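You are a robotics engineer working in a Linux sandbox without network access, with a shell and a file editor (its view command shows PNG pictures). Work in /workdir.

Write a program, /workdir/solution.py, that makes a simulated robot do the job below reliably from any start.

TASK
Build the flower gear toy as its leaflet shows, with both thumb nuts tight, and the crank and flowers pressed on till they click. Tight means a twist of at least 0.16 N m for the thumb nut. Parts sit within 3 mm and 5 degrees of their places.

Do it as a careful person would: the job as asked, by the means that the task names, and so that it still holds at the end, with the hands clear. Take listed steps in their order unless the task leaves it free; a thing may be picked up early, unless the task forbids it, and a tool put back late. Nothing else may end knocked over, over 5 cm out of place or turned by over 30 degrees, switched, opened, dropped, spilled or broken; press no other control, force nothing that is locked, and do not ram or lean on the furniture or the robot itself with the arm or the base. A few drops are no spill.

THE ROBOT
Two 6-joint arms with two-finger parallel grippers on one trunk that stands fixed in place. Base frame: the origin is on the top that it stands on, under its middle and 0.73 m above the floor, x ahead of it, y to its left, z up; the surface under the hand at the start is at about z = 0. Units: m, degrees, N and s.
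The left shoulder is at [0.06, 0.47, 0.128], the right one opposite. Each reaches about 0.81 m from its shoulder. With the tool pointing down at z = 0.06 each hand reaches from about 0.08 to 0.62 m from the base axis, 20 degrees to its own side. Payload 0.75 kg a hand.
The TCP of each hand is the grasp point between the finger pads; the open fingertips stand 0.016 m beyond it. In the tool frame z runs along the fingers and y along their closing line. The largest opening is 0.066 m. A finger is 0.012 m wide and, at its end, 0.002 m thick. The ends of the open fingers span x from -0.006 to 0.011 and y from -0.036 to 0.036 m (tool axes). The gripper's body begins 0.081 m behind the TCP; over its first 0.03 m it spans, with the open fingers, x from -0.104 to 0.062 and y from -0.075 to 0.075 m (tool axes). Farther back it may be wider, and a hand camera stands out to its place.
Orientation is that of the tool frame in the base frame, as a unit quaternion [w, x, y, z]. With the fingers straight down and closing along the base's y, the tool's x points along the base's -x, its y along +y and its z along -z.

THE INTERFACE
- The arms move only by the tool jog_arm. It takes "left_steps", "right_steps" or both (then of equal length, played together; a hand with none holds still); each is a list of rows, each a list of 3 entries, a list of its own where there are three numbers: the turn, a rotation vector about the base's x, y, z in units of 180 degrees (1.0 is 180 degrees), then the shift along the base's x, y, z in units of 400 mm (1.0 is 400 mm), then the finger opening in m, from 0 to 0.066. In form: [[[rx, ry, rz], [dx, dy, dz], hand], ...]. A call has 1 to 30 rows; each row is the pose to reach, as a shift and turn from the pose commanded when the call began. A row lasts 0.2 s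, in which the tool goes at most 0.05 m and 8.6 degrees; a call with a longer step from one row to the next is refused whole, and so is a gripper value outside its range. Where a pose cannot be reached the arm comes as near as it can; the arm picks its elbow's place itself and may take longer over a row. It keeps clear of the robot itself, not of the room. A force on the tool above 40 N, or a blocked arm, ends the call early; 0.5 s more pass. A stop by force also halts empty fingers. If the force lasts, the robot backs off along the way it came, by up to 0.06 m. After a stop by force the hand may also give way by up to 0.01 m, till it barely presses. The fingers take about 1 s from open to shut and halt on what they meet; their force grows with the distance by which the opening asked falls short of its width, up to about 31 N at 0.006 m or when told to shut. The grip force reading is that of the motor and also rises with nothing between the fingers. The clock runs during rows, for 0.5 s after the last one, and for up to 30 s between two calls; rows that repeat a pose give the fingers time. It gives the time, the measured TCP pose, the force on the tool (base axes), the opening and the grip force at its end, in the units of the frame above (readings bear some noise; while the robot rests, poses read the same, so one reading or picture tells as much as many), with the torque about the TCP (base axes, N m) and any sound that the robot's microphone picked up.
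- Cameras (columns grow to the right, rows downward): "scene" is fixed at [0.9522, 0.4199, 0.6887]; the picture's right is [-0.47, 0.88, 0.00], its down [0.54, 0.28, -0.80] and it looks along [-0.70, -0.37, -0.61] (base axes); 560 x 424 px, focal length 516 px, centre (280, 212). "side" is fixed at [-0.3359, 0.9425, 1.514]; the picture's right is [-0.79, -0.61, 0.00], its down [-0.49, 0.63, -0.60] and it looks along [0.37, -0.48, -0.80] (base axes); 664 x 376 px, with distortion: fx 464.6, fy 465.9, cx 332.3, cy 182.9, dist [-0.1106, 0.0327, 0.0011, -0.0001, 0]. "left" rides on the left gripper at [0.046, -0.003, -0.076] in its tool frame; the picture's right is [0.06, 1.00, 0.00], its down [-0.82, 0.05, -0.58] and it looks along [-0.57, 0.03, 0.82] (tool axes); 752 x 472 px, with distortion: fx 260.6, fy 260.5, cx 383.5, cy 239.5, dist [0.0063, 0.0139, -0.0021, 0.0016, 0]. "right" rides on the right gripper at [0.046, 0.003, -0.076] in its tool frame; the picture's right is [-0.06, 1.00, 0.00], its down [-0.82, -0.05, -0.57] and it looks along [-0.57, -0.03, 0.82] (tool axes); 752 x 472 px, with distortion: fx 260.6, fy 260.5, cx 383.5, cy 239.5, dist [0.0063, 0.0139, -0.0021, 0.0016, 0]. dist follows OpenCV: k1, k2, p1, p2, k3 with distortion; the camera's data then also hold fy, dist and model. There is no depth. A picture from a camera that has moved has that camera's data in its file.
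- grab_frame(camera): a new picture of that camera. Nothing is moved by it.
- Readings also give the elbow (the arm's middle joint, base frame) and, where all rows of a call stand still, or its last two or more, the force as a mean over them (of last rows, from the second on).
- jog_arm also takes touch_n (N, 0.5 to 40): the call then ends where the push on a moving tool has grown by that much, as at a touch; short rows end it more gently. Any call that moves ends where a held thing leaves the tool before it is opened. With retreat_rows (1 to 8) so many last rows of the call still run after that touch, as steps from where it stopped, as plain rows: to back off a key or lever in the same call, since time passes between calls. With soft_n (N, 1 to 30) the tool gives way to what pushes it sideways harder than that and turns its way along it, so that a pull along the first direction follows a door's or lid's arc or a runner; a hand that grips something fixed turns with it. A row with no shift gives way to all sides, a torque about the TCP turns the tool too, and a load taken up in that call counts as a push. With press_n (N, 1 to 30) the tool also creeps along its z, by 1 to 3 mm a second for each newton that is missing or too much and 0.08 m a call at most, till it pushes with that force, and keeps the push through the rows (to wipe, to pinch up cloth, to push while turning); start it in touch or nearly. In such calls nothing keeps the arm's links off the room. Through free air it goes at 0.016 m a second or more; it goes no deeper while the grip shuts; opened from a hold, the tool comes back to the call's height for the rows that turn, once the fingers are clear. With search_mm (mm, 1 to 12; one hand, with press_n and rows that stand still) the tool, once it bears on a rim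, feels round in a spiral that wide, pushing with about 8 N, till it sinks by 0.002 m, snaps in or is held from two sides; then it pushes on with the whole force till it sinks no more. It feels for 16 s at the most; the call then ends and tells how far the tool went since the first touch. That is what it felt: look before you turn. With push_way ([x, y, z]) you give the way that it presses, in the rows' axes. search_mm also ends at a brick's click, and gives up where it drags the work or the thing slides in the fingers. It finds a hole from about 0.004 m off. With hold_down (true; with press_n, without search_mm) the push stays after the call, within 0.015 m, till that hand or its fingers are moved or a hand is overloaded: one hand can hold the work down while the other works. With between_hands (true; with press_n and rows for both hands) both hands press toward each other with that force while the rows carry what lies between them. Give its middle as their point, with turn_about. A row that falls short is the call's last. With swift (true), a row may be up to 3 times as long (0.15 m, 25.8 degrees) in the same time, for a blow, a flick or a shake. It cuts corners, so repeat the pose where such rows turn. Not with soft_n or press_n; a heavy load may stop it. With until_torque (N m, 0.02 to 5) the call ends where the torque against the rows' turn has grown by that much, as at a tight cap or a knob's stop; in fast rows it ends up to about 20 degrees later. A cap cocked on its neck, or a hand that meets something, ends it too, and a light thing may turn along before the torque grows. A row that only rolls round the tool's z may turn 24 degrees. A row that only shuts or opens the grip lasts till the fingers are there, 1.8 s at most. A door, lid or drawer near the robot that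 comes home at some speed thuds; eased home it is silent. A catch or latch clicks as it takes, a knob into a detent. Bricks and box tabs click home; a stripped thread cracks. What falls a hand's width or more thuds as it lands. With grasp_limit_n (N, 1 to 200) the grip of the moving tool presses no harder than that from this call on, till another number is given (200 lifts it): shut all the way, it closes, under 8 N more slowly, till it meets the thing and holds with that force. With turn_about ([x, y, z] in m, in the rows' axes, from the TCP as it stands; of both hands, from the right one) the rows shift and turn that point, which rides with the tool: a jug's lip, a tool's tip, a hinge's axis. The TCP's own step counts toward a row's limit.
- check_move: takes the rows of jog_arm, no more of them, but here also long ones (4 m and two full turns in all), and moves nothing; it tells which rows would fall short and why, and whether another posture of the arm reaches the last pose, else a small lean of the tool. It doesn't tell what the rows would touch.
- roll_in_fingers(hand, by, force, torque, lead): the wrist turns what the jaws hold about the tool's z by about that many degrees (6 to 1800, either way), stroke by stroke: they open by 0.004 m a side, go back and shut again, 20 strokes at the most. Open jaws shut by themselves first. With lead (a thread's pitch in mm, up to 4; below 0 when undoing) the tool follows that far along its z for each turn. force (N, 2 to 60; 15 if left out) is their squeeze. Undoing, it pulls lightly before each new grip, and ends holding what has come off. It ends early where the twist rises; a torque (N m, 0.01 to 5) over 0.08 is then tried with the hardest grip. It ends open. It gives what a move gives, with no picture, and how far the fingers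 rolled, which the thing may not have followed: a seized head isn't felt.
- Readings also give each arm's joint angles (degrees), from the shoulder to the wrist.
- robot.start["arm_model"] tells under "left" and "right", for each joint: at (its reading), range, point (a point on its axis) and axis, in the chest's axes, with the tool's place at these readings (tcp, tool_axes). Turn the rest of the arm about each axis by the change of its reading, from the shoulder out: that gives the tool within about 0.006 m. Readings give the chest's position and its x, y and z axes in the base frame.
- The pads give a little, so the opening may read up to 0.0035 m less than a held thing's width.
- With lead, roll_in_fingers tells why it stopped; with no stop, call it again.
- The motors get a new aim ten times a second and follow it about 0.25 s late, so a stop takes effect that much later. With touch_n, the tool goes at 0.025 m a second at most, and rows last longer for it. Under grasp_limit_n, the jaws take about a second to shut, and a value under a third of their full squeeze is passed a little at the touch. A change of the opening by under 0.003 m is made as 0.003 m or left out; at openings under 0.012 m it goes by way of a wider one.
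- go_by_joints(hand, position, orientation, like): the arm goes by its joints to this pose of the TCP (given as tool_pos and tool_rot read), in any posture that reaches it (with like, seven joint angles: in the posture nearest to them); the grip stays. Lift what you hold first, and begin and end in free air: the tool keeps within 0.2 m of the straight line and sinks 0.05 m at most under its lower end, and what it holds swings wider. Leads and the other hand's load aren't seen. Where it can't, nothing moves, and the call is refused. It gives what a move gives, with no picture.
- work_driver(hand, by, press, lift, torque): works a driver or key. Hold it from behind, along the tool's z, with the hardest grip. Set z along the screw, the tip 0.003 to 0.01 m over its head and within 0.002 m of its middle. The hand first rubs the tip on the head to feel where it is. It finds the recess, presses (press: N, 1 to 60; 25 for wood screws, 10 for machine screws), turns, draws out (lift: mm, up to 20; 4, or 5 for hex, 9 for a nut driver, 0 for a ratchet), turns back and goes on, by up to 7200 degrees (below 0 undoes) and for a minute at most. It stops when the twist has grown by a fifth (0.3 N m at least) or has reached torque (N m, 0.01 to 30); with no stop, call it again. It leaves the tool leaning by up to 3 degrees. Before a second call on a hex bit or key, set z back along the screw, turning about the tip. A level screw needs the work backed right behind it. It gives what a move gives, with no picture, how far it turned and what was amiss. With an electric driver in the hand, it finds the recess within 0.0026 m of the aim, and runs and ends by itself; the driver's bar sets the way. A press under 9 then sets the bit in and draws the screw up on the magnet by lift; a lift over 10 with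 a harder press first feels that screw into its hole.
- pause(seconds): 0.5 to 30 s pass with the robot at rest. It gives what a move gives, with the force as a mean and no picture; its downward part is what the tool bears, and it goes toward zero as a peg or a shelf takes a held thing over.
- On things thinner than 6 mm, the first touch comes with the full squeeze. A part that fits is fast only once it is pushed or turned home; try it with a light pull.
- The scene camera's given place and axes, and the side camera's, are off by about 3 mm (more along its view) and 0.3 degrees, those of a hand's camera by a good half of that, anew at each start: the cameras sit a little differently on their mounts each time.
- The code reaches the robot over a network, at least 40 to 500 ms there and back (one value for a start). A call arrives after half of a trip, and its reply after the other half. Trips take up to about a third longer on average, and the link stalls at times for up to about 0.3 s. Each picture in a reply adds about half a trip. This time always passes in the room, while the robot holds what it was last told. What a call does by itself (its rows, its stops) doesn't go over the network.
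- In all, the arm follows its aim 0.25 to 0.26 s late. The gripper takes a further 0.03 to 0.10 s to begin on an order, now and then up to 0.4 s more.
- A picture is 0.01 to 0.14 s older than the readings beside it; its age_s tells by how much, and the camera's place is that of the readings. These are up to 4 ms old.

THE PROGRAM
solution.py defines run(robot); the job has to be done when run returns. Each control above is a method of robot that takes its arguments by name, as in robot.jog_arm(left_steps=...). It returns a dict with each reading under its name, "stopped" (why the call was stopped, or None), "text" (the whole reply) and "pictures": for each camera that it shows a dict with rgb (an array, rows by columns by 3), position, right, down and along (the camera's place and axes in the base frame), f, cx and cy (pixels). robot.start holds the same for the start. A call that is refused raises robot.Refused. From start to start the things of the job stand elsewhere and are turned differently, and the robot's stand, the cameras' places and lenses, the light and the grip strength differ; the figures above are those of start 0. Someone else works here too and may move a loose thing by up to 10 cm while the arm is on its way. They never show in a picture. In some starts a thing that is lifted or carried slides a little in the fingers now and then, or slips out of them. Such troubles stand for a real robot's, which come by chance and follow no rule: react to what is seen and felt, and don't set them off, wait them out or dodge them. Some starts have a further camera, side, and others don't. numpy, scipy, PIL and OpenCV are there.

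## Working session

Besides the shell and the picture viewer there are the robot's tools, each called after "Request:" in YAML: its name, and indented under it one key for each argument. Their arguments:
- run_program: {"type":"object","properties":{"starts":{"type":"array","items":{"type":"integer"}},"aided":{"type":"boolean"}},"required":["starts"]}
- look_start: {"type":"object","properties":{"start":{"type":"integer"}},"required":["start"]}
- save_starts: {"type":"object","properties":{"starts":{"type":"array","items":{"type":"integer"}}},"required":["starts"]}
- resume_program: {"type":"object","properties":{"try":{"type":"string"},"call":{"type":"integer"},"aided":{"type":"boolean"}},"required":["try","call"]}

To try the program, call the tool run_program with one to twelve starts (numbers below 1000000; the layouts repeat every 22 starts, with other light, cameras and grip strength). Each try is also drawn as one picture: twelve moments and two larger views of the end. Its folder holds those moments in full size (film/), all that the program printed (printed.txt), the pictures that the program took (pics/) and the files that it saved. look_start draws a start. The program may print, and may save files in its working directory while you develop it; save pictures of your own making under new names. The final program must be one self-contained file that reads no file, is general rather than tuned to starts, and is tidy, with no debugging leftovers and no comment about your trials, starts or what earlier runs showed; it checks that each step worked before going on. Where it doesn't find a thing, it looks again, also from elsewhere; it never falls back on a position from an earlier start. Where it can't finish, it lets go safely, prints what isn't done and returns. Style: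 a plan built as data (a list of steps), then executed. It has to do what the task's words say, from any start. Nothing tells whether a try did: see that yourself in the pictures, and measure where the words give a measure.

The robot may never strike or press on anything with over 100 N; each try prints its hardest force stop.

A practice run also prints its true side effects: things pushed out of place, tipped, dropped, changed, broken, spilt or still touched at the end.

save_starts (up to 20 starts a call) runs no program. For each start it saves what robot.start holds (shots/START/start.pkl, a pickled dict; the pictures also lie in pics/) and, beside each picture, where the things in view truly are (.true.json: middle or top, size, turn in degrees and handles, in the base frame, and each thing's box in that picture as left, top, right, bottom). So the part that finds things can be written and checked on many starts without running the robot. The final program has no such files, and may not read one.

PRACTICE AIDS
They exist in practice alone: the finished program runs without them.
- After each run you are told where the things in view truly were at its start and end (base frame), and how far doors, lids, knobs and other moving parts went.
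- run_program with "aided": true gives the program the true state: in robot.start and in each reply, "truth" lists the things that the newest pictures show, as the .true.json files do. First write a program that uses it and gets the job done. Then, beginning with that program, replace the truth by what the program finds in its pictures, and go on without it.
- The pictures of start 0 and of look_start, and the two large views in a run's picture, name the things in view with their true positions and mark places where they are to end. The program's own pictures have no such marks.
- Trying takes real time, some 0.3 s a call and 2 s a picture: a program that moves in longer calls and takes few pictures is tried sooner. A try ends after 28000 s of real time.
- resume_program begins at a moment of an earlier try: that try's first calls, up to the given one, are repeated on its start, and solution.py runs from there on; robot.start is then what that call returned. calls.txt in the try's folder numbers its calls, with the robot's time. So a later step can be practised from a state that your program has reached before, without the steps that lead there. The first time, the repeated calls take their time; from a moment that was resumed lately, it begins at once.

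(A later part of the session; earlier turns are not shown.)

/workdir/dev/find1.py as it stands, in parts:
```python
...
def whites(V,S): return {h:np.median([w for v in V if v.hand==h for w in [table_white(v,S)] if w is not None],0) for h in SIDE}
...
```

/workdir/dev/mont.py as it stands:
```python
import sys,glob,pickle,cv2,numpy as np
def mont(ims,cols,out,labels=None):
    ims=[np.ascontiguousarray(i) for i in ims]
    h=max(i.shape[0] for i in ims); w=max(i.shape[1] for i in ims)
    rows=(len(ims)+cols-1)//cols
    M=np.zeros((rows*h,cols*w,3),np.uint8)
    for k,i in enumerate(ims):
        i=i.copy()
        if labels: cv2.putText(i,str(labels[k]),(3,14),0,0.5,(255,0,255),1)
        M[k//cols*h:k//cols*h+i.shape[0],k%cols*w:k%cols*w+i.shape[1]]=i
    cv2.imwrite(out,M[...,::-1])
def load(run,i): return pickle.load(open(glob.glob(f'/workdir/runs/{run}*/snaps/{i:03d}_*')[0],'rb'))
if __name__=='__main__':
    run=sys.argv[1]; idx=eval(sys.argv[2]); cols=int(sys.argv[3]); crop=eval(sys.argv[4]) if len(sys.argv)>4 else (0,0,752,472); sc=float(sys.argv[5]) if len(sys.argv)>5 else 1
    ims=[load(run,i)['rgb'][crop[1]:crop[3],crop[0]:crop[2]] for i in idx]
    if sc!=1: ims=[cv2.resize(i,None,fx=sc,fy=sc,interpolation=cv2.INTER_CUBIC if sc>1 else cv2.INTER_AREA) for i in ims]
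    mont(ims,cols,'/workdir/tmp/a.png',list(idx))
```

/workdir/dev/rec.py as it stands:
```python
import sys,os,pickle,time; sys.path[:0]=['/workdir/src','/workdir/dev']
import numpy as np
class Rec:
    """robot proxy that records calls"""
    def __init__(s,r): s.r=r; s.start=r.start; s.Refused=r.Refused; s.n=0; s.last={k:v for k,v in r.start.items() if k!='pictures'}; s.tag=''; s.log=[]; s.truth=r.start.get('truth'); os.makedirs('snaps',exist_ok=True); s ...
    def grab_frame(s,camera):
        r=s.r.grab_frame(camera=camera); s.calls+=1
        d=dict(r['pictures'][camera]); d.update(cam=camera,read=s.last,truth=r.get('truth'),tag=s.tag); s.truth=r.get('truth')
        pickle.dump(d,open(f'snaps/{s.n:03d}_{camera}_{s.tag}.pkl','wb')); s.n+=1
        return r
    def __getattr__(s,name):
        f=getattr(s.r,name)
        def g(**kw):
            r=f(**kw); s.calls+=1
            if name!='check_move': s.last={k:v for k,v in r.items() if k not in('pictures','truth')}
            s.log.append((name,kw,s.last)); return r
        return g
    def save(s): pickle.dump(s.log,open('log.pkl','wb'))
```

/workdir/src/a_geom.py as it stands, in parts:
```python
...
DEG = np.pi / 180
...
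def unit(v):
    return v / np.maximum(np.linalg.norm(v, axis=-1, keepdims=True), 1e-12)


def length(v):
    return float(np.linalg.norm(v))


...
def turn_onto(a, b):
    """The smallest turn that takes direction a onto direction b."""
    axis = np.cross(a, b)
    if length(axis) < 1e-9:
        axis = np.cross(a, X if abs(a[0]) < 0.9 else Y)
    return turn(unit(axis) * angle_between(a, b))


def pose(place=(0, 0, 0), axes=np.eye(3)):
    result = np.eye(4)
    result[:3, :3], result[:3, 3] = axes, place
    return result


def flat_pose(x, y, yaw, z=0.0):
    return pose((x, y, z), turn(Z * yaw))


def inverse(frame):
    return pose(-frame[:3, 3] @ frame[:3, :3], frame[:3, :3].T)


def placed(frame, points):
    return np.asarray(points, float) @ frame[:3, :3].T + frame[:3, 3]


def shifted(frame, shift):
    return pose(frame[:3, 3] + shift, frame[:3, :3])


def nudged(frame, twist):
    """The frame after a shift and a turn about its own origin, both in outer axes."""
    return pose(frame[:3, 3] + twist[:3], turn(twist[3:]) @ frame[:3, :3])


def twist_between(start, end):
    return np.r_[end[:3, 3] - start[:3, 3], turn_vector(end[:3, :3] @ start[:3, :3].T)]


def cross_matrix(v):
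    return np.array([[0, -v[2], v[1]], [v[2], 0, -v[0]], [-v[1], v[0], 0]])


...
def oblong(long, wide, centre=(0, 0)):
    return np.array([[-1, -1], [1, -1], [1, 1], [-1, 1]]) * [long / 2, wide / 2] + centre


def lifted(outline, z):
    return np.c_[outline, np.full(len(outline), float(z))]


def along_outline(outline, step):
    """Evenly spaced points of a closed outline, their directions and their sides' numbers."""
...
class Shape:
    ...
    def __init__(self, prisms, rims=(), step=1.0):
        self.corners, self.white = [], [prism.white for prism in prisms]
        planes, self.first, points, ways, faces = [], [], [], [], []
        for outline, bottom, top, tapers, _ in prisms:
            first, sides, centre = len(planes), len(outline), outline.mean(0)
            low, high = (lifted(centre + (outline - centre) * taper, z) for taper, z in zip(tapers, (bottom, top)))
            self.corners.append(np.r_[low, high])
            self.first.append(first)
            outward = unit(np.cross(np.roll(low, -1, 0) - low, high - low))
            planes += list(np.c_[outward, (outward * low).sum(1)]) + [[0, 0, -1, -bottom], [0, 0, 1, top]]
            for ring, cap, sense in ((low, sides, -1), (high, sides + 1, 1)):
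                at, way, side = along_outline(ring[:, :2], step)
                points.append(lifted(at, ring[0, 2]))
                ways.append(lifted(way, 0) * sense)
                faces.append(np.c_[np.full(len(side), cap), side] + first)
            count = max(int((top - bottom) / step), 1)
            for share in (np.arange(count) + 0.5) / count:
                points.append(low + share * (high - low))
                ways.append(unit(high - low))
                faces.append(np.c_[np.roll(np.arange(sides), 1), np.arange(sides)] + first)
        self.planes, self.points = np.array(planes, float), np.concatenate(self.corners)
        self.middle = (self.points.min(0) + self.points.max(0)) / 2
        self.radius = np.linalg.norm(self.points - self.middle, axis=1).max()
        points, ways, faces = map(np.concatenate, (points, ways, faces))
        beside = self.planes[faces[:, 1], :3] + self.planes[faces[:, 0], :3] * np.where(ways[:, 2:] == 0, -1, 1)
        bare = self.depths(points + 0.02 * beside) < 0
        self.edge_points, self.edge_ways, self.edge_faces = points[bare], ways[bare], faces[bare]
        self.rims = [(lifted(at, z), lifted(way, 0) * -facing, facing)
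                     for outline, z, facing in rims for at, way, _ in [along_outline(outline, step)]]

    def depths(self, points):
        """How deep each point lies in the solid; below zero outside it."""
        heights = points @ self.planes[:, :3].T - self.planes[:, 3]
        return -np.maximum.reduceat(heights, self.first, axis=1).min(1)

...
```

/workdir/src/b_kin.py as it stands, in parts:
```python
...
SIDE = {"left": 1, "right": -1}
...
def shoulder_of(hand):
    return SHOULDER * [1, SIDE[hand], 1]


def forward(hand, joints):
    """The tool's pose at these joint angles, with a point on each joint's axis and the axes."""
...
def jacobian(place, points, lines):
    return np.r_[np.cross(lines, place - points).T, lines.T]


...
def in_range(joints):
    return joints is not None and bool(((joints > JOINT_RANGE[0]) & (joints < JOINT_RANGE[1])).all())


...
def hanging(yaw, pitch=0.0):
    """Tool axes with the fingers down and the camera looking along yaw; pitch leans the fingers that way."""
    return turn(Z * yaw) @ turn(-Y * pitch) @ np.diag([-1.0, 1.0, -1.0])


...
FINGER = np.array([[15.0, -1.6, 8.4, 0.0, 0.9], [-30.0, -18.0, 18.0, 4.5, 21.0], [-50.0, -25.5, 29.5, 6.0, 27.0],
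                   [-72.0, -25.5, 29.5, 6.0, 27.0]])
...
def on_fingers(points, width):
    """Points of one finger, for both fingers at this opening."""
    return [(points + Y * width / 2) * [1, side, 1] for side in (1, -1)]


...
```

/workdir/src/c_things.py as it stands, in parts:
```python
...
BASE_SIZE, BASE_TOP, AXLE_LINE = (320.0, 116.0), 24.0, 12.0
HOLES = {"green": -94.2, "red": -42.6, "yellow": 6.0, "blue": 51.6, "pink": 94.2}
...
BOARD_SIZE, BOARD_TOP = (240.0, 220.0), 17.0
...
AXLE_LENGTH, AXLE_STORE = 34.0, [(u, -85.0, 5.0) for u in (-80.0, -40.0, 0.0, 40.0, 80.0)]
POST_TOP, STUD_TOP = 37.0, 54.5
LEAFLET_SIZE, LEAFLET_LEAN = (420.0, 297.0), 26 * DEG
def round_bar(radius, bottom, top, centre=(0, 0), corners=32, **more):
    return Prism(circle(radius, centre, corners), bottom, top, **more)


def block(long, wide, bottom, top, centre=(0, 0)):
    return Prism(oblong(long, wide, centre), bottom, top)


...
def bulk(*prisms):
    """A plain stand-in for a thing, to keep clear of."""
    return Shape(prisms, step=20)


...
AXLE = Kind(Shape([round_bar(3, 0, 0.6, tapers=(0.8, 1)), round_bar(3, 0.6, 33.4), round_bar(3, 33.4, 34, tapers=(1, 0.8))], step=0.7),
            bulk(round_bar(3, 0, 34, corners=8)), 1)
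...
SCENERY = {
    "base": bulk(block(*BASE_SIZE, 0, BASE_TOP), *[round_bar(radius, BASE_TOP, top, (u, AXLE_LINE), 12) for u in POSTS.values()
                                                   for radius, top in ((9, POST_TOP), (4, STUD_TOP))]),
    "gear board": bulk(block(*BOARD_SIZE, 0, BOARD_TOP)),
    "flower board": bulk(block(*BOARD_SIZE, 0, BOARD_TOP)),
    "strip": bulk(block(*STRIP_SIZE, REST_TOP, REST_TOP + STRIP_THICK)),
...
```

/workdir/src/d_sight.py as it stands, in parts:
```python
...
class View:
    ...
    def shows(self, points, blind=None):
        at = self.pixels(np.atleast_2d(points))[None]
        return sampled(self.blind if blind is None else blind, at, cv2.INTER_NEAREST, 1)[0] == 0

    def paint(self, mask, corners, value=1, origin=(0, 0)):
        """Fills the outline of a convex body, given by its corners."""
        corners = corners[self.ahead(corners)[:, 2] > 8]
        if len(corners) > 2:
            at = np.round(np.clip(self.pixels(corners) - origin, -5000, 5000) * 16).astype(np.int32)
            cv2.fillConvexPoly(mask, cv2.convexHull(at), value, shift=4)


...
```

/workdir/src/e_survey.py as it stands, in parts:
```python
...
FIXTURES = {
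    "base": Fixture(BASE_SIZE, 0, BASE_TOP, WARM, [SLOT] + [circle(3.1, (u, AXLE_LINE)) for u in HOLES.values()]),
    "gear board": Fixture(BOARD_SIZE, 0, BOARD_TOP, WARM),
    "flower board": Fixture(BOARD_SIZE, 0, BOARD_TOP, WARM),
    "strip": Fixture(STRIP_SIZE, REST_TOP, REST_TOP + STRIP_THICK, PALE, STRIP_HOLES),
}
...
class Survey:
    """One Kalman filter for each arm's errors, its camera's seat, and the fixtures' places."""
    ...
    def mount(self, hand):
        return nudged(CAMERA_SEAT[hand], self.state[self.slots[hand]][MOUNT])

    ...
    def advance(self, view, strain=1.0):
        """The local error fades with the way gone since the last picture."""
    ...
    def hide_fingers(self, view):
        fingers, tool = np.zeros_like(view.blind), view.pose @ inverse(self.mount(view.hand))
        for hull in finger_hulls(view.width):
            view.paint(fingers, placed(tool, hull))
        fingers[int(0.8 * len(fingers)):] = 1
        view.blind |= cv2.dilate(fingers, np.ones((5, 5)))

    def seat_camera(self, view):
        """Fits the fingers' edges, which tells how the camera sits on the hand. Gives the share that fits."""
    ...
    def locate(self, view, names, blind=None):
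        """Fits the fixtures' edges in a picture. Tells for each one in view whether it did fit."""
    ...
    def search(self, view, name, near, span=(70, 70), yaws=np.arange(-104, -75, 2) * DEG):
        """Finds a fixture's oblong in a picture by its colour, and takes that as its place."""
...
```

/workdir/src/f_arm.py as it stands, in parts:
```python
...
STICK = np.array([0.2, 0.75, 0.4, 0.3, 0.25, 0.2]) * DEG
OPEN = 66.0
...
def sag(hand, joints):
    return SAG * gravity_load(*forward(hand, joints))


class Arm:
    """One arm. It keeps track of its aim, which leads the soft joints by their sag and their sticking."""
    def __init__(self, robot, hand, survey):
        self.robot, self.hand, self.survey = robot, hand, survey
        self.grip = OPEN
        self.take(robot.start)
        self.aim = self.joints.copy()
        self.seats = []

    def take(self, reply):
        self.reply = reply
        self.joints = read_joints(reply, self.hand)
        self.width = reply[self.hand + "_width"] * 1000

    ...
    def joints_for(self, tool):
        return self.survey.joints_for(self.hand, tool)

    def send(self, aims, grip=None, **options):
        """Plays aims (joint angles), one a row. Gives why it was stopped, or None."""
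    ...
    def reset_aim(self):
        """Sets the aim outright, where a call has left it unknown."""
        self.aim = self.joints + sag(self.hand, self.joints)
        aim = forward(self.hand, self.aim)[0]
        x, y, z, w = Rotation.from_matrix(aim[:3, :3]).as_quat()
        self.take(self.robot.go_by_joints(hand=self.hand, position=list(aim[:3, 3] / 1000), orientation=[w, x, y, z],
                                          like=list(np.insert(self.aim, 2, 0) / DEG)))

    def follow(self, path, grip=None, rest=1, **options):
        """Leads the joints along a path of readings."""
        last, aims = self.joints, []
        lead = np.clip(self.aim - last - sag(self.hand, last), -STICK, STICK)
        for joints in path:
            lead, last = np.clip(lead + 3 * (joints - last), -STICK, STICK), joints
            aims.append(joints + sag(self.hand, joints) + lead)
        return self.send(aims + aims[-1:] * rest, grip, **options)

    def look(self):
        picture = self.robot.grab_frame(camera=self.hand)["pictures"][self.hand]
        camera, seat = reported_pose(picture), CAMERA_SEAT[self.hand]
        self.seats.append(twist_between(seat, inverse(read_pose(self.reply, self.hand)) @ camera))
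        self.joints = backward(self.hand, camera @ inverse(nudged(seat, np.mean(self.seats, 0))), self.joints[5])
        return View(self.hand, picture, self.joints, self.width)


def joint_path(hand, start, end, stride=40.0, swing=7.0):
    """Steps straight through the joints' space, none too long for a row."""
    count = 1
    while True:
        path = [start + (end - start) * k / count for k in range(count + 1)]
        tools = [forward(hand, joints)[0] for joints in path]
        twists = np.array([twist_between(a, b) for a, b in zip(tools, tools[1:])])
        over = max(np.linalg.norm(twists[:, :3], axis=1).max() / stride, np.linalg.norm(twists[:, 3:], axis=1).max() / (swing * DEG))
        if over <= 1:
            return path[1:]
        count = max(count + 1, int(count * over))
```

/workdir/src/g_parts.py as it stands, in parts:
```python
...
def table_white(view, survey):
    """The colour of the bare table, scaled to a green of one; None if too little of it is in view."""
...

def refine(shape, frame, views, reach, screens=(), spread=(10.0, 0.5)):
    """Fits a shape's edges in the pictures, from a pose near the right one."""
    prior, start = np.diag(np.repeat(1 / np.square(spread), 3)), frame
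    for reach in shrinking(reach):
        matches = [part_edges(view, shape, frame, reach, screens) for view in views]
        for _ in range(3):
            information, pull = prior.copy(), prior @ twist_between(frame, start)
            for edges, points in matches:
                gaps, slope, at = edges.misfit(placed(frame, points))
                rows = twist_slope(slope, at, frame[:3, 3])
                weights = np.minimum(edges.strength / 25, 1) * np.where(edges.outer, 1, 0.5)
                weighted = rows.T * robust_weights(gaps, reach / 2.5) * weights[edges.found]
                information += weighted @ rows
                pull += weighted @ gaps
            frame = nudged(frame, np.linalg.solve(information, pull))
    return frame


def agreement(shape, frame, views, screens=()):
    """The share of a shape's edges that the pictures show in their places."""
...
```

View /workdir/tmp/a.png

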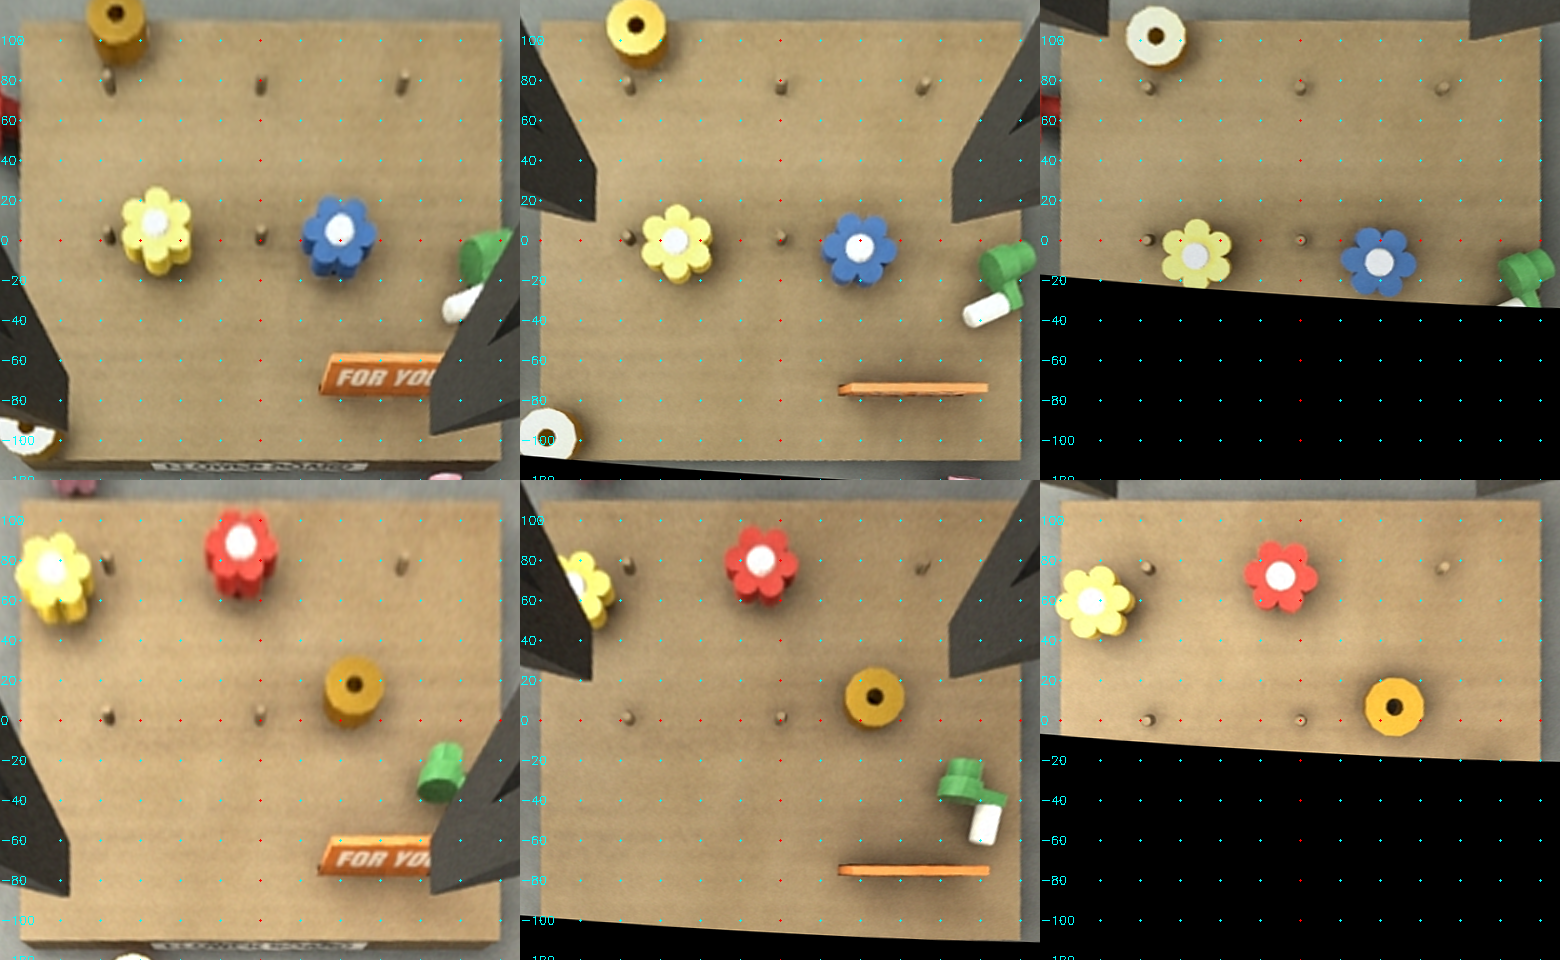

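```bash
cd /workdir; python3 - <<'E'
s=open('src/c_things.py').read()
s=s.replace('''    "flower board": bulk(block(*BOARD_SIZE, 0, BOARD_TOP)),''','''    "flower board": bulk(block(*BOARD_SIZE, 0, BOARD_TOP), *[round_bar(2.8, BOARD_TOP, 24, peg, 8) for peg in PEGS]),''')
s=s.replace('''POST_TOP, STUD_TOP''','''PEGS, SIGN_STORE = [(-75, 0), (0, 0), (-75, 75), (0, 75), (70, 75)], (60.0, -75.0, 5.0)
POST_TOP, STUD_TOP''',1)
open('src/c_things.py','w').write(s)

s=open('src/b_kin.py').read()
s+='''

def skin(start, end, spacing):
    """Points over the faces of a tapering box between two sections (z, x from, x to, y from, y to)."""
    start, end = np.array(start, float), np.array(end, float)
    rings = [start + share * (end - start) for share in np.linspace(0, 1, int(abs(end[0] - start[0]) / spacing) + 2)]
    return np.concatenate([lifted(np.r_[outline, along_outline(outline, spacing)[0]], z) for z, x0, x1, y0, y1 in rings
                           for outline in [oblong(x1 - x0, y1 - y0, ((x0 + x1) / 2, (y0 + y1) / 2))]])


FINGER_SKIN = np.concatenate([skin(a, b, spacing) for a, b, spacing in zip(FINGER, FINGER[1:], (3.5, 7, 11))])
BODY_SKIN = np.concatenate([skin((near, *box), (far, *box), 16) for near, far, box in (
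    (-73, -102, (-27, 31, -78, 78)), (-70, -112, (31, 62, -24, 24)), (-90, -150, (-106, -27, -32, 32)), (-102, -230, (-38, 38, -42, 42)))])


def hand_points(width):
    return np.concatenate(on_fingers(FINGER_SKIN, width) + [BODY_SKIN])
'''
open('src/b_kin.py','w').write(s)

s=open('src/g_parts.py').read()
s=s.replace('''def refine(shape, frame, views, reach, screens=(), spread=(10.0, 0.5)):
    """Fits a shape's edges in the pictures, from a pose near the right one."""
    prior, start = np.diag(np.repeat(1 / np.square(spread), 3)), frame
''','''def belief(frame, about, spreads):
    """The information on a frame that may shift and turn by these spreads at another frame, in that one's axes."""
    carry = np.kron(np.eye(2), about[:3, :3].T)
    carry[:3, 3:] = -about[:3, :3].T @ cross_matrix(about[:3, 3] - frame[:3, 3])
    return carry.T @ np.diag(1 / np.square(spreads)) @ carry


def refine(shape, frame, views, reach, screens=(), prior=np.diag([0.01] * 3 + [4.0] * 3), start=None):
    """Fits a shape's edges in the pictures, from a pose near the right one."""
    start = frame if start is None else start
''')
open('src/g_parts.py','w').write(s)

s=open('src/f_arm.py').read()
s=s.replace('''        self.aim = self.joints.copy()
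        self.seats = []''','''        self.aim, self.way = self.joints.copy(), np.zeros(6)
        self.seats = []''')
s=s.replace('''            aims.append(joints + sag(self.hand, joints) + lead)
        return self.send(aims + aims[-1:] * rest, grip, **options)
''','''            aims.append(joints + sag(self.hand, joints) + lead)
        self.way = lead / STICK
        return self.send(aims + aims[-1:] * rest, grip, **options)

    def creep(self, change, rows=1, **options):
        """Turns the joints by a small change. One that reverses is first led through its sticking."""
        way = np.where(change == 0, self.way, np.sign(change))
        start, self.way = self.aim + (way - self.way) * STICK, way
        return self.send([start + change * (k + 1) / rows for k in range(rows)], **options)

    def change_for(self, point, place):
        """The turn of the three big joints that takes a point of the tool to a place."""
        change = np.zeros(6)
        for _ in range(3):
            at = placed(self.survey.tool(self.hand, self.joints + change), point)
            change[:3] += np.linalg.solve(jacobian(at, *forward(self.hand, self.joints + change)[1:])[:3, :3], place - at)
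        return change

    def settle(self, point, place, moving=(1, 1, 1), within=0.2, tries=7):
        """Creeps with these big joints till each stands right for the point of the tool to be at the place."""
        levers = np.linalg.norm(jacobian(place, *forward(self.hand, self.joints)[1:])[:3], axis=0) * np.r_[moving, 0, 0, 0]
        stuck = np.zeros(6, bool)
        for _ in range(tries):
            change, before = self.change_for(point, place), self.joints
            change[np.abs(change) * levers < within] = 0
            if not change.any():
                return True
            self.creep(change + stuck * np.sign(change) * 0.12 * STICK)
            stuck = (self.joints - before) * change < 0.3 * change ** 2
        return False
''')
open('src/f_arm.py','w').write(s)
E
cat > src/h_bench.py <<'E'
from g_parts import *


# ---------------------------------------------------------------- what stands on the table

class Part:
    def __init__(self, name, kind, tint=None):
        self.name, self.kind, self.tint = name, kind, tint
        self.frame = None

    @property
    def middle(self):
        return placed(self.frame, self.kind.shape.middle)


class Bench:
    """The fixtures and parts as last seen."""

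    def __init__(self):
        self.survey = Survey()
        self.parts, self.others = {}, {}
        self.whites = {hand: [] for hand in SIDE}

    def white(self, hand):
        return np.median(self.whites[hand] or [np.ones(3)], 0)

    def on_base(self, u, v, z):
        return self.survey.frame("base") @ pose((u, v, z))

    def solids(self, *but):
        return ([(SCENERY[name], self.survey.frame(name)) for name in self.survey.known] + list(self.others.values())
                + [(part.kind.bulk, part.frame) for part in self.parts.values() if part.frame is not None and part not in but])

    def near(self, place, reach, *but):
        return [(shape, frame) for shape, frame in self.solids(*but) if -shape.depths(placed(inverse(frame), [place]))[0] < reach]


def clearance(points, solids, enough=15.0):
    """The least distance of the points from the table and the solids, counted up to enough."""
    least = min(points[:, 2].min(), enough)
    for shape, frame in solids:
        local = placed(inverse(frame), points)
        local = local[((local > shape.low - least) & (local < shape.high + least)).all(1)] if least > 0 else local[:0]
        if len(local):
            least = min(least, -shape.depths(local).max())
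    return float(least)


# ---------------------------------------------------------------- a hand at work

CRUISE = 150.0


class Trouble(Exception):
    """Something that was tried did not work."""


class Hand(Arm):
    def __init__(self, robot, hand, bench):
        super().__init__(robot, hand, bench.survey)
        self.bench = bench
        self.held = self.in_hand = None

    def look(self, strain=1.0):
        """A picture, placed by the fixtures in it."""
        view = super().look()
        self.survey.advance(view, strain)
        self.survey.hide_fingers(view)
        if self.held:
            self.held.frame = self.tool @ self.in_hand
        covered = np.zeros_like(view.blind)
        for part in self.bench.parts.values():
            for corners in part.kind.bulk.corners if part.frame is not None else ():
                view.paint(covered, placed(part.frame, corners))
        view.fits = self.survey.locate(view, sorted(self.survey.known), view.blind | cv2.dilate(covered, np.ones((7, 7))))
        return view

    def line(self, end, step=30.0, start=None):
        """The joints' path along a straight line of the tool, or None where it can't be reached."""
        start = self.tool if start is None else start
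        twist = twist_between(start, end)
        count = int(max(length(twist[:3]) / step, length(twist[3:]) / (6 * DEG))) + 1
        path = [self.joints_for(nudged(start, twist * (k + 1) / count)) for k in range(count)]
        return path if all(map(in_range, path)) else None

    def slide(self, end, step=30.0, grip=None, **options):
        path = self.line(end, step)
        if path is None:
            raise Trouble("a place is out of reach")
        return self.follow(path, grip, **options)

    def overhead(self, tool):
        """The tool's pose at cruising height, drawn in as far as its reach asks."""
        inward = unit((shoulder_of(self.hand) - tool[:3, 3]) * [1, 1, 0])
        for back in range(0, 100, 10):
            above = shifted(tool, max(CRUISE - tool[2, 3], 0) * Z + back * inward)
            if in_range(self.joints_for(shifted(above, -8 * inward))):
                break
        return above

    def body(self, width=None):
        """Points of the hand and of what it holds, in the tool's axes."""
        points = hand_points(self.width if width is None else width)
        return np.r_[points, placed(self.in_hand, self.held.kind.bulk.points)] if self.held else points

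    def route(self, end):
        """The joints' path up, across and down to a pose."""
        first, last = self.overhead(self.tool), self.overhead(end)
        up, down = self.line(first), self.line(end, start=last)
        if up is None or down is None:
            raise Trouble("a place is out of reach")
        above, solids, body = self.joints_for(last), self.bench.solids(self.held), self.body(OPEN)
        home = self.joints_for(pose((240, 280 * SIDE[self.hand], CRUISE + 30), hanging(0)))
        for stops in ([above], [np.r_[up[-1][0], home[1:5], up[-1][5]], np.r_[above[0], home[1:5], above[5]], above]):
            across = [joints for a, b in zip(up[-1:] + stops, stops) for joints in joint_path(self.hand, a, b)]
            if all(clearance(placed(self.survey.tool(self.hand, joints), body), solids) > 10 for joints in across[:-1]):
                break
        return up + across + down

    def travel(self, end, grip=None):
        """Goes to a pose: straight where that is short and free, else over the top of things."""
        twist = twist_between(self.tool, end)
        path = self.line(end) if length(twist[:3]) < 130 and length(twist[3:]) < 50 * DEG else None
        solids, body = self.bench.solids(self.held), self.body(max(self.width, grip or 0))
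        if path is None or any(clearance(placed(self.survey.tool(self.hand, joints), body), solids) < 10
                               for joints in self.line(end, 10.0) or path):
            path = self.route(end)
        if self.follow(path, grip):
            self.reset_aim()
            raise Trouble("the arm was stopped on its way")

    def squeeze(self, grip, **options):
        self.send([self.aim], grip, **options)

    def study_held(self, view, spreads):
        """Measures how the held part sits in the fingers. Tells how well the picture agrees."""
        tool, shape = view.pose @ inverse(self.survey.mount(self.hand)), self.held.kind.shape
        frame = tool @ self.in_hand
        frame = refine(shape, frame, [view], 5, prior=belief(frame, tool @ pose((3.4, 0, 11)), spreads))
        self.in_hand, self.held.frame = inverse(tool) @ frame, frame
        return agreement(shape, frame, [view])
E
python3 - <<'E'
s=open('/workdir/src/a_geom.py').read()
s=s.replace("        self.middle = (self.points.min(0) + self.points.max(0)) / 2\n","        self.low, self.high = self.points.min(0), self.points.max(0)\n        self.middle = (self.low + self.high) / 2\n")
open('/workdir/src/a_geom.py','w').write(s)
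E
cat > dev/exp_common.py <<'E'
import sys; sys.path.insert(0,'/workdir/dev')
from rec import *
from h_bench import *
np.set_printoptions(precision=2,suppress=True,linewidth=200)
LOG=open('log.txt','w')
def log(*a): print(*a,file=LOG,flush=True)
def setup(robot,hands=('left','right')):
    B=Bench(); S=B.survey; H={h:Hand(robot,h,B) for h in SIDE}
    for h in SIDE: H[h].reset_aim()
    def park(h): H[h].follow(joint_path(h,H[h].joints,H[h].joints_for(pose([230,SIDE[h]*330,200],hanging(0)))))
    park('right')
    views={h:[] for h in SIDE}
    for h in hands:
        s=SIDE[h]; a=H[h]
        def go(p,yaw=0,pitch=0,grip=None): a.follow(joint_path(h,a.joints,a.joints_for(pose(p,hanging(yaw*DEG,pitch*DEG)))),grip)
        robot.tag='fing'
        go([290,60*s,110])
        for w in (20,66):
            a.squeeze(w); S.seat_camera(Arm.look(a))
        robot.tag='over'
        for p,yaw,pitch in (([290,60*s,190],0,0),([270,20*s,130],-50*s,10),([280,60*s,110],30*s,-10),([240,120*s,120],-100*s,0),([360,150*s,190],0,15),([280,200*s,190],0,0),([170,130*s,190],0,0),([170,330*s,190],0,0),([280,330*s,190],0,0),([370,330*s,190],0,0),([300,450*s,190],0,0)):
            go(p,yaw,pitch); v=a.look()
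            if 'base' not in S.known: S.search(v,'base',(285,0)); S.locate(v,['base'])
            for name,near in (('strip',(397,0)),('gear board',(310,300)),('flower board',(310,-345))):
                if name not in S.known and v.shows(placed(flat_pose(*near,-90*DEG),FIXTURES[name].points)).mean()>(0.7 if name!='strip' else 0.4) and abs(v.eye[1]-near[1])<160:
                    S.search(v,name,near); log('found',name,S.locate(v,sorted(S.known)),S.state[S.slots[name]])
            w=table_white(v,S)
            if w is not None: B.whites[h].append(w)
            views[h].append(v); log(h,p,v.fits,round(getattr(v,'surprise',-1),1))
        park(h)
    return B,H,views
def dump(B,H,name='state.pkl'):
    pickle.dump((B,{h:{k:v for k,v in a.__dict__.items() if k not in('robot','reply')} for h,a in H.items()}),open(name,'wb'))
def restore(robot,path):
    B,D=pickle.load(open(path,'rb')); H={}
    for h,d in D.items():
        a=Hand.__new__(Hand); a.__dict__.update(d); a.robot=robot; a.take(robot.start); H[h]=a
    return B,H
def radial(h,place): d=place-shoulder_of(h); return np.arctan2(d[1],d[0])
E
cat > solution.py <<'E'
import sys; sys.path.insert(0,'/workdir/dev')
from exp_common import *
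def run(robot):
    robot=Rec(robot)
    try: work(robot)
    finally: robot.save()
def work(robot):
    B,H,views=setup(robot,('left',)); S=B.survey; a=H['left']
    dump(B,H,'state0.pkl'); log('calls',robot.calls)
    for k,at in enumerate(AXLE_STORE):
        p=B.parts['axle%d'%k]=Part('axle%d'%k,AXLE); p.frame=S.frame('gear board')@pose(at)
    for k,col in enumerate(('green','red','yellow','blue','pink')):
        p=B.parts['axle%d'%k]
        goal=B.on_base(HOLES[col],AXLE_LINE,BASE_TOP)
        pitch=(0,0,15,25,32)[k]*DEG; yaw=radial('left',goal[:3,3]) if k else 0
        R=hanging(yaw,pitch)
        def grasp(): return pose(placed(S.frame('gear board')@pose(AXLE_STORE[k]),[0,0,26])-R@[3.4,0,11],R)
        robot.tag='pick%d'%k
        a.travel(shifted(grasp(),-R[:,2]*30),22); v=a.look()
        F0=S.frame('gear board')@pose(AXLE_STORE[k]); F=refine(AXLE.shape,F0,[v],3,[(SCENERY['gear board'],S.frame('gear board'))],belief(F0,F0@pose((0,0,12)),[1,1,.3,.02,.02,.02]))
        log(k,'axle off',(inverse(F0)@F)[:3,3],agreement(AXLE.shape,F,[v],[(SCENERY['gear board'],S.frame('gear board'))]),v.fits)
        g=grasp(); a.slide(g,6); ok=a.settle([3.4,0,11],placed(g,[3.4,0,11]),within=.35); log('settled',ok,twist_between(g,a.tool)*[1,1,1,57,57,57])
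        a.squeeze(0); log('width',a.width,a.reply['left_finger_force'],twist_between(g,a.tool)*[1,1,1,57,57,57])
        a.held,a.in_hand=p,inverse(a.tool)@F0
        a.slide(shifted(a.tool,Z*20),2.5); log('lift',a.width,a.reply['left_force'])
        robot.tag='ins%d'%k
        def target(up):
            G=B.on_base(HOLES[col],AXLE_LINE,BASE_TOP+up); cur=pose(axes=R)@a.in_hand
            Rt=turn_onto(cur[:3,2],Z)@R; return pose(G[:3,3]-Rt@a.in_hand[:3,3],Rt)
        def tip(): return placed(inverse(B.on_base(HOLES[col],AXLE_LINE,BASE_TOP)),(a.tool@a.in_hand)[:3,3]),((a.tool@a.in_hand)[:2,2]/DEG)
        a.travel(target(14)); old=a.in_hand
        v=a.look(); sc=a.study_held(v,[1,.5,.7,2*DEG,4*DEG,1*DEG]); log('held',round(sc,2),twist_between(old,a.in_hand)*[1,1,1,57,57,57],v.fits,tip())
        a.slide(target(4),3); old=a.in_hand
        v=a.look(); sc=a.study_held(v,[1,.5,.7,2*DEG,4*DEG,1*DEG]); log('held',round(sc,2),twist_between(old,a.in_hand)*[1,1,1,57,57,57],v.fits,tip())
        mouth=B.on_base(HOLES[col],AXLE_LINE,BASE_TOP)[:3,3]; n=robot.calls
        ok=a.settle(a.in_hand[:3,3],mouth,(1,0,1)); log('settle',ok,robot.calls-n,a.change_for(a.in_hand[:3,3],mouth)/DEG,tip())
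        for i in range(14):
            ch=a.change_for(a.in_hand[:3,3],(a.tool@a.in_hand)[:3,3]-Z*1.5)
            if tip()[0][2]>-1.5: ch[[0,2]]=0
            else: ch[0]=0
            st=a.creep(ch,2); log('  down',tip(),np.array(a.reply['left_force']),(a.aim-a.joints)/DEG,st)
            if i in(2,5): a.look()
        v=a.look(); old=a.in_hand; sc=a.study_held(v,[1,.5,2,2*DEG,4*DEG,1*DEG]); log('held',round(sc,2),twist_between(old,a.in_hand)*[1,1,1,57,57,57],v.fits,tip())
        a.squeeze(16); a.held=None; p.frame=B.on_base(HOLES[col],AXLE_LINE,12)
        a.slide(shifted(a.tool,-a.tool[:3,2]*30),10); a.squeeze(40); a.look()
    dump(B,H); log('calls',robot.calls)
E
python3 -c "
import sys; sys.path.insert(0,'src')
import time; t=time.time()
from h_bench import *
print(time.time()-t,len(FINGER_SKIN),len(BODY_SKIN))"
```

```text
0.5743188858032227 467 491
```

Request:
run_program:
  starts: [2,4]
  aided: true

```text
start 2: the program crashed; ended at 218 s after 209 calls; force stops 0; side effects: none; picture: runs/011_start2/film.png
truly, at the start (base frame, m): gear toy base middle [0.28, -0.025, 0.027], turned -90.0 degrees; green hub gear middle [0.287, 0.243, 0.034], turned -85.0 degrees; red hub gear middle [0.39, 0.393, 0.034], turned 67.0 degrees; yellow hub gear middle [0.28, 0.356, 0.034], turned -51.0 degrees; blue hub gear middle [0.371, 0.193, 0.034], turned 33.0 degrees; pink hub gear middle [0.373, 0.295, 0.034], turned -17.0 degrees; bridge strip middle [0.4, -0.025, 0.018], turned -90.0 degrees; gift sign middle [0.235, -0.4, 0.026], turned -90.0 degrees; green crank middle [0.38, -0.179, 0.008], turned -98.0 degrees; red flower middle [0.391, -0.356, 0.028], turned -135.0 degrees; yellow flower middle [0.303, -0.438, 0.028], turned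 -135.0 degrees; blue flower middle [0.33, -0.375, 0.028], turned 41.0 degrees; pink flower middle [0.276, -0.298, 0.028], turned -90.0 degrees; thumb nut middle [0.185, -0.221, 0.007], turned -46.0 degrees; thumb nut middle [0.204, -0.329, 0.024], turned -15.0 degrees; bridge rest middle [0.4, -0.025, 0.007], turned -90.0 degrees
truly, at the end (base frame, m): gear toy base middle [0.28, -0.025, 0.027], turned -90.0 degrees; steel axle middle [0.292, 0.054, 0.027], turned 1.0 degrees; green hub gear middle [0.286, 0.246, 0.034], turned -86.0 degrees; steel axle middle [0.292, 0.018, 0.027], turned -83.0 degrees; red hub gear middle [0.391, 0.395, 0.034], turned 66.0 degrees; steel axle middle [0.289, -0.034, 0.041], turned -87.0 degrees; yellow hub gear middle [0.28, 0.36, 0.034], turned -52.0 degrees; steel axle middle [0.28, -0.069, 0.027], turned -130.0 degrees; blue hub gear middle [0.368, 0.195, 0.034], turned 32.0 degrees; steel axle middle [0.218, 0.206, 0.022], turned -86.0 degrees; pink hub gear middle [0.372, 0.297, 0.034], turned -18.0 degrees; bridge strip middle [0.4, -0.025, 0.018], turned -90.0 degrees; gift sign middle [0.235, -0.4, 0.026], turned -90.0 degrees; green crank middle [0.38, -0.179, 0.008], turned -98.0 degrees; red flower middle [0.391, -0.356, 0.028], turned -135.0 degrees; yellow flower middle [0.303, -0.438, 0.028], turned -135.0 degrees
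Traceback (most recent call last):
  File "solution.py", line 5, in run
    try: work(robot)
         ~~~~^^^^^^^
  File "solution.py", line 22, in work
    g=grasp(); a.slide(g,6); ok=a.settle([3.4,0,11],placed(g,[3.4,0,11]),within=.35); log('settled',ok,twist_between(g,a.tool)*[1,1,1,57,57,57])
               ~~~~~~~^^^^^
  File "/workdir/src/h_bench.py", line 89, in slide
    raise Trouble("a place is out of reach")
h_bench.Trouble: a place is out of reach

start 4: the program crashed; ended at 253 s after 209 calls; force stops 0; side effects: none; picture: runs/011_start4/film.png
truly, at the start (base frame, m): gear toy base middle [0.28, -0.025, 0.027], turned -90.0 degrees; green hub gear middle [0.284, 0.193, 0.034], turned -45.0 degrees; red hub gear middle [0.379, 0.354, 0.034], turned -70.0 degrees; yellow hub gear middle [0.277, 0.353, 0.034], turned -143.0 degrees; blue hub gear middle [0.403, 0.179, 0.034], turned 98.0 degrees; pink hub gear middle [0.387, 0.279, 0.034], turned -19.0 degrees; bridge strip middle [0.403, -0.043, 0.018], turned -90.0 degrees; gift sign middle [0.235, -0.4, 0.026], turned -90.0 degrees; green crank middle [0.289, -0.449, 0.025], turned -10.0 degrees; red flower middle [0.368, -0.238, 0.028], turned 2.0 degrees; yellow flower middle [0.373, -0.515, 0.011], turned -119.0 degrees; blue flower middle [0.187, -0.42, 0.015], turned -67.0 degrees; pink flower middle [0.433, -0.292, 0.015], turned 21.0 degrees; thumb nut middle [0.247, -0.199, 0.014], turned -163.0 degrees; thumb nut middle [0.274, -0.326, 0.024], turned -65.0 degrees; bridge rest middle [0.403, -0.043, 0.007], turned -90.0 degrees
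truly, at the end (base frame, m): gear toy base middle [0.28, -0.025, 0.027], turned -90.0 degrees; steel axle middle [0.305, 0.069, 0.027], turned -90.0 degrees; green hub gear middle [0.282, 0.195, 0.034], turned -46.0 degrees; steel axle middle [0.292, 0.004, 0.027], turned -179.0 degrees; red hub gear middle [0.378, 0.354, 0.034], turned -71.0 degrees; steel axle middle [0.281, -0.023, 0.027], turned -118.0 degrees; yellow hub gear middle [0.276, 0.355, 0.034], turned -143.0 degrees; steel axle middle [0.28, -0.068, 0.027], turned -130.0 degrees; blue hub gear middle [0.401, 0.18, 0.034], turned 98.0 degrees; steel axle middle [0.229, 0.194, 0.022], turned -88.0 degrees; pink hub gear middle [0.386, 0.28, 0.034], turned -20.0 degrees; bridge strip middle [0.403, -0.043, 0.018], turned -90.0 degrees; gift sign middle [0.235, -0.4, 0.026], turned -90.0 degrees; green crank middle [0.289, -0.449, 0.025], turned -10.0 degrees; red flower middle [0.368, -0.238, 0.028], turned 2.0 degrees; yellow flower middle [0.373, -0.515, 0.011], turned -119.0 degrees
Traceback (most recent call last):
  File "solution.py", line 5, in run
    try: work(robot)
         ~~~~^^^^^^^
  File "solution.py", line 22, in work
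    g=grasp(); a.slide(g,6); ok=a.settle([3.4,0,11],placed(g,[3.4,0,11]),within=.35); log('settled',ok,twist_between(g,a.tool)*[1,1,1,57,57,57])
               ~~~~~~~^^^^^
  File "/workdir/src/h_bench.py", line 89, in slide
    raise Trouble("a place is out of reach")
h_bench.Trouble: a place is out of reach
```

```bash
cd /workdir; cut -c1-230 runs/011_start2/log.txt | head -75
```

```text
found strip {'base': True, 'strip': True} [402.48 -24.45  -1.55]
left [290, 60, 190] {} 0.0
left [270, 20, 130] {'base': True, 'strip': True} 4.2
left [280, 60, 110] {'base': True, 'strip': True} 3.7
left [240, 120, 120] {'base': True, 'strip': True} 5.6
left [360, 150, 190] {'base': True, 'strip': True} 3.3
found gear board {'base': True, 'gear board': True, 'strip': True} [299.18 289.83  -1.47]
left [280, 200, 190] {'base': True, 'strip': True} 0.4
left [170, 130, 190] {'base': True, 'gear board': True, 'strip': True} 3.1
left [170, 330, 190] {'base': True, 'gear board': True} 2.7
left [280, 330, 190] {'base': True, 'gear board': True} 1.0
left [370, 330, 190] {'base': True, 'gear board': True, 'strip': True} 0.9
left [300, 450, 190] {'gear board': False, 'base': True} 0.4
calls 31
0 axle off [ 0.26 -0.7  -0.02] 0.22360489397992958 {'gear board': True}
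settled False [ 0.93 -0.58  3.49 -0.99 -0.97  0.23]
width 4.6 32.8 [ 1.03 -0.07  3.64 -0.94 -1.09  0.3 ]
lift 4.6 [0.1, -0.1, -5.7]
held 0.57 [-0.08 -0.66  0.46  1.03 -1.21 -0.03] {'base': True, 'gear board': True, 'strip': True} (array([-0.83, -1.47, 16.74]), array([-1.26,  1.21]))
held 0.59 [-0.16 -0.19  0.15  0.13 -0.18  0.02] {'base': True, 'gear board': True, 'strip': True} (array([-3.45, -1.11,  5.85]), array([0.05, 0.2 ]))
settle False 7 [ 0.17  0.93 -0.13  0.    0.    0.  ] (array([0.05, 1.65, 6.93]), array([-0.  ,  0.42]))
  down (array([-0.99,  1.41,  6.15]), array([0.12, 0.28])) [ 1.7 -3.6  3.3] [-0.02 -0.39 -0.13 -0.06 -0.11  0.08] None
  down (array([-0.88,  1.56,  5.55]), array([0.06, 0.39])) [ 1.2 -2.6  3.5] [-0.02 -0.15 -0.29 -0.06  0.15  0.02] None
  down (array([-1.84,  0.93,  2.81]), array([ 0.3 , -0.05])) [-1.4  1.4  1.1] [-0.02 -0.28 -0.26 -0.05 -0.01  0.01] None
  down (array([-1.79,  0.98,  1.76]), array([ 0.3 , -0.08])) [ 1.  -2.6  3.3] [-0.02 -0.17 -0.28 -0.05  0.1   0.01] None
  down (array([-2.64,  0.51, -0.71]), array([ 0.52, -0.42])) [-1.1  2.2  4. ] [-0.   -0.25 -0.28 -0.08 -0.    0.08] None
  down (array([-2.64,  0.6 , -0.71]), array([ 0.52, -0.42])) [0.1 2.1 7.2] [ 0.   -0.03 -0.27 -0.07  0.    0.08] None
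  down (array([-2.75,  0.73, -0.76]), array([ 0.5 , -0.42])) [-5.4  8.2  6.7] [ 0.    0.2  -0.27 -0.07  0.    0.08] None
  down (array([-2.66,  0.72, -0.76]), array([ 0.5 , -0.41])) [-1.8  1.8 10. ] [-0.    0.42 -0.26 -0.08  0.01  0.08] None
  down (array([-2.49,  0.83, -0.86]), array([ 0.63, -0.65])) [-4.6  8.2 11.4] [-0.    0.39  0.14 -0.07 -0.41  0.08] None
  down (array([-2.37,  0.9 , -0.86]), array([ 0.66, -0.64])) [-2.3  1.6 13.4] [ 0.01  0.58  0.2  -0.1  -0.44  0.1 ] None
  down (array([-1.85,  1.01, -0.96]), array([ 0.63, -0.55])) [-1.2  1.2 17. ] [ 0.    0.78  0.22 -0.12 -0.34  0.09] None
  down (array([-1.62,  1.02, -1.02]), array([ 0.63, -0.5 ])) [-1.5  1.  17.9] [-0.    1.    0.22 -0.15 -0.3   0.2 ] None
  down (array([-1.54,  1.11, -1.02]), array([ 0.62, -0.49])) [-4.8  7.2 19.1] [ 0.    1.22  0.24 -0.14 -0.29  0.2 ] None
  down (array([-1.37,  1.2 , -1.01]), array([ 0.6 , -0.47])) [-5.6  8.7 20.2] [ 0.    1.43  0.27 -0.14 -0.28  0.2 ] None
held 0.44 [ 1.71 -1.35 -0.61  2.69  2.7  -0.03] {'base': True, 'gear board': True, 'strip': True} (array([-0.03, -0.34, -0.23]), array([3.2 , 2.25]))
1 axle off [-0.95  0.48 -0.01] 0.27596368224729917 {'base': False, 'gear board': True}
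settled False [-0.59  0.2  -2.94  0.26  0.49  0.04]
width 4.6 33.3 [-1.22  0.66 -3.73  0.46  0.59 -0.11]
lift 4.6 [-0.5, 0.6, -5.4]
held 0.4 [-1.06  0.35 -0.18 -1.05 -0.7  -0.  ] {'base': True, 'strip': True} (array([-0.76, -0.96, 17.62]), array([-1.48,  0.31]))
held 0.62 [-0.45 -1.07  0.06  1.19 -0.74  0.08] {'base': True, 'strip': True} (array([ 0.6 , -0.13,  7.53]), array([0.63, 1.72]))
settle False 7 [0.1  0.88 0.18 0.   0.   0.  ] (array([1.78, 1.91, 8.69]), array([0.79, 1.87]))
  down (array([1.68, 2.08, 8.3 ]), array([0.78, 1.82])) [-5.7  9.7  0.1] [-0.07 -0.55 -0.44 -0.02 -0.31  0.17] None
  down (array([2.86, 2.55, 8.34]), array([0.62, 2.08])) [ 0.4 -0.8  2.7] [-0.1  -0.34 -0.43  0.01 -0.02  0.16] None
  down (array([3.04, 2.87, 7.62]), array([0.6 , 2.13])) [-1.1  1.6  2.2] [-0.07 -0.2  -0.46 -0.    0.13  0.17] None
  down (array([2.62, 2.97, 6.29]), array([0.6 , 2.04])) [ 0.4 -4.3  3.6] [-0.07 -0.07 -0.64  0.02  0.3   0.17] None
  down (array([0.1 , 1.51, 0.88]), array([1.13, 1.05])) [-5.6 13.  -0.6] [-0.07 -0.53 -0.55 -0.   -0.25  0.17] None
  down (array([0.57, 1.75, 0.89]), array([1.08, 1.17])) [-0.2  2.1  2.8] [-0.06 -0.32 -0.54 -0.02 -0.13  0.17] None
  down (array([0.86, 1.78, 0.09]), array([1.08, 1.23])) [-1.1  2.8  2.6] [-0.05 -0.18 -0.52 -0.01 -0.02  0.18] None
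  down (array([ 0.81,  0.92, -1.78]), array([1.22, 1.06])) [-0.4  0.1  3.5] [-0.12 -0.17 -0.54 -0.06 -0.01  0.15] None
  down (array([ 0.97,  0.98, -2.16]), array([1.18, 1.09])) [-0.4 -1.4  4.5] [-0.13  0.02 -0.65 -0.04  0.09  0.14] None
  down (array([ 1.07,  0.89, -2.61]), array([1.17, 1.11])) [ 0.7 -1.2  4.5] [-0.14  0.21 -0.78 -0.04  0.18  0.14] None
  down (array([ 0.49,  0.32, -9.16]), array([1.59, 0.31])) [-6.1 11.  -0.6] [-0.16 -0.61 -0.34 -0.06 -0.21  0.03] None
  down (array([  0.48,   0.37, -10.04]), array([1.64, 0.23])) [-5.   9.4  0.4] [-0.15 -0.53 -0.35 -0.07 -0.23 -0.02] None
  down (array([  0.38,   0.24, -10.76]), array([1.67, 0.14])) [-4.2  7.1  1.1] [-0.16 -0.41 -0.41 -0.06 -0.25 -0.03] None
  down (array([  0.48,   0.36, -11.8 ]), array([1.71, 0.09])) [-3.1  4.6  2.4] [-0.15 -0.35 -0.42 -0.08 -0.22 -0.09] None
held 0.3 [ 0.68 -0.04  0.45  0.09  1.66 -0.  ] {'base': True, 'strip': True} (array([ -0.59,  -0.2 , -12.03]), array([ 2.54, -1.31]))
2 axle off [-0.09 -1.03 -0.05] 0.43781111872305456 {'base': True, 'gear board': True, 'strip': True}
settled False [ 0.96 -0.72  2.01 -0.43 -0.34  0.02]
width 4.6 32.5 [ 0.8   0.04  1.94 -0.45 -0.17  0.41]
lift 4.6 [0.0, -0.5, -6.1]
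held 0.5 [-0.34  0.94  0.44 -0.25 -1.31  0.06] {'base': True, 'strip': True} (array([-0.26, -0.11, 19.2 ]), array([-0.98,  1.27]))
held 0.48 [ 0.19 -0.07  0.08  0.33  0.37 -0.01] {'base': True, 'strip': True} (array([-2.71, -0.91,  9.16]), array([0.41, 0.03]))
settle False 7 [-0.37  1.17 -0.06  0.    0.    0.  ] (array([ 3.  , -2.5 , 10.99]), array([0.38, 0.46]))
  down (array([ 3.49, -2.49, 11.28]), array([0.37, 0.52])) [-3.3  7.7 -0.2] [ 0.13 -0.34 -1.06 -0.    0.01  0.16] None
  down (array([ 3.79, -2.33,  9.96]), array([0.42, 0.38])) [-4.5 10.2 -1.6] [ 0.13 -0.41 -0.84  0.01 -0.1   0.16] None
  down (array([ 3.85, -2.27,  8.89]), array([0.47, 0.3 ])) [-3.6  9.6 -0.3] [ 0.14 -0.37 -0.77 -0.01 -0.11  0.17] None
  down (array([ 4.36, -2.  ,  8.3 ]), array([0.42, 0.36])) [-2.4  6.5  0.5] [ 0.13 -0.26 -0.74  0.01  0.02  0.16] None
  down (array([ 4.44, -2.12,  7.38]), array([0.46, 0.33])) [-1.2  4.3  2.5] [ 0.12 -0.16 -0.76 -0.02  0.08  0.16] None
  down (array([ 3.66, -2.95,  3.31]), array([ 0.59, -0.14])) [-4.2 10.7 -0.9] [ 0.04 -0.38 -0.77  0.07  0.01  0.09] None
  down (array([ 3.53, -2.89,  1.72]), array([ 0.64, -0.31])) [-3.4  8.1 -0.1] [ 0.03 -0.39 -0.71  0.08 -0.01  0.08] None
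  down (array([ 3.61, -2.9 ,  1.63]), array([ 0.64, -0.3 ])) [-1.7  3.5  2.5] [ 0.03 -0.22 -0.7   0.08 -0.    0.08] None
  down (array([ 3.67, -2.78, -0.61]), array([ 0.64, -0.45])) [-2.2  6.7 -0.2] [ 0.01 -0.28 -0.66  0.15  0.09  0.06] None
  down (array([ 3.74, -2.79, -0.88]), array([ 0.64, -0.45])) [-0.5  2.6  5.9] [ 0.01 -0.12 -0.66  0.15  0.11  0.06] None
```

```bash
cd /workdir; python3 dev/mont.py 011_start2 "range(13,27)" 5 "(250,80,520,300)" 1.2
```

```text
(no output)
```

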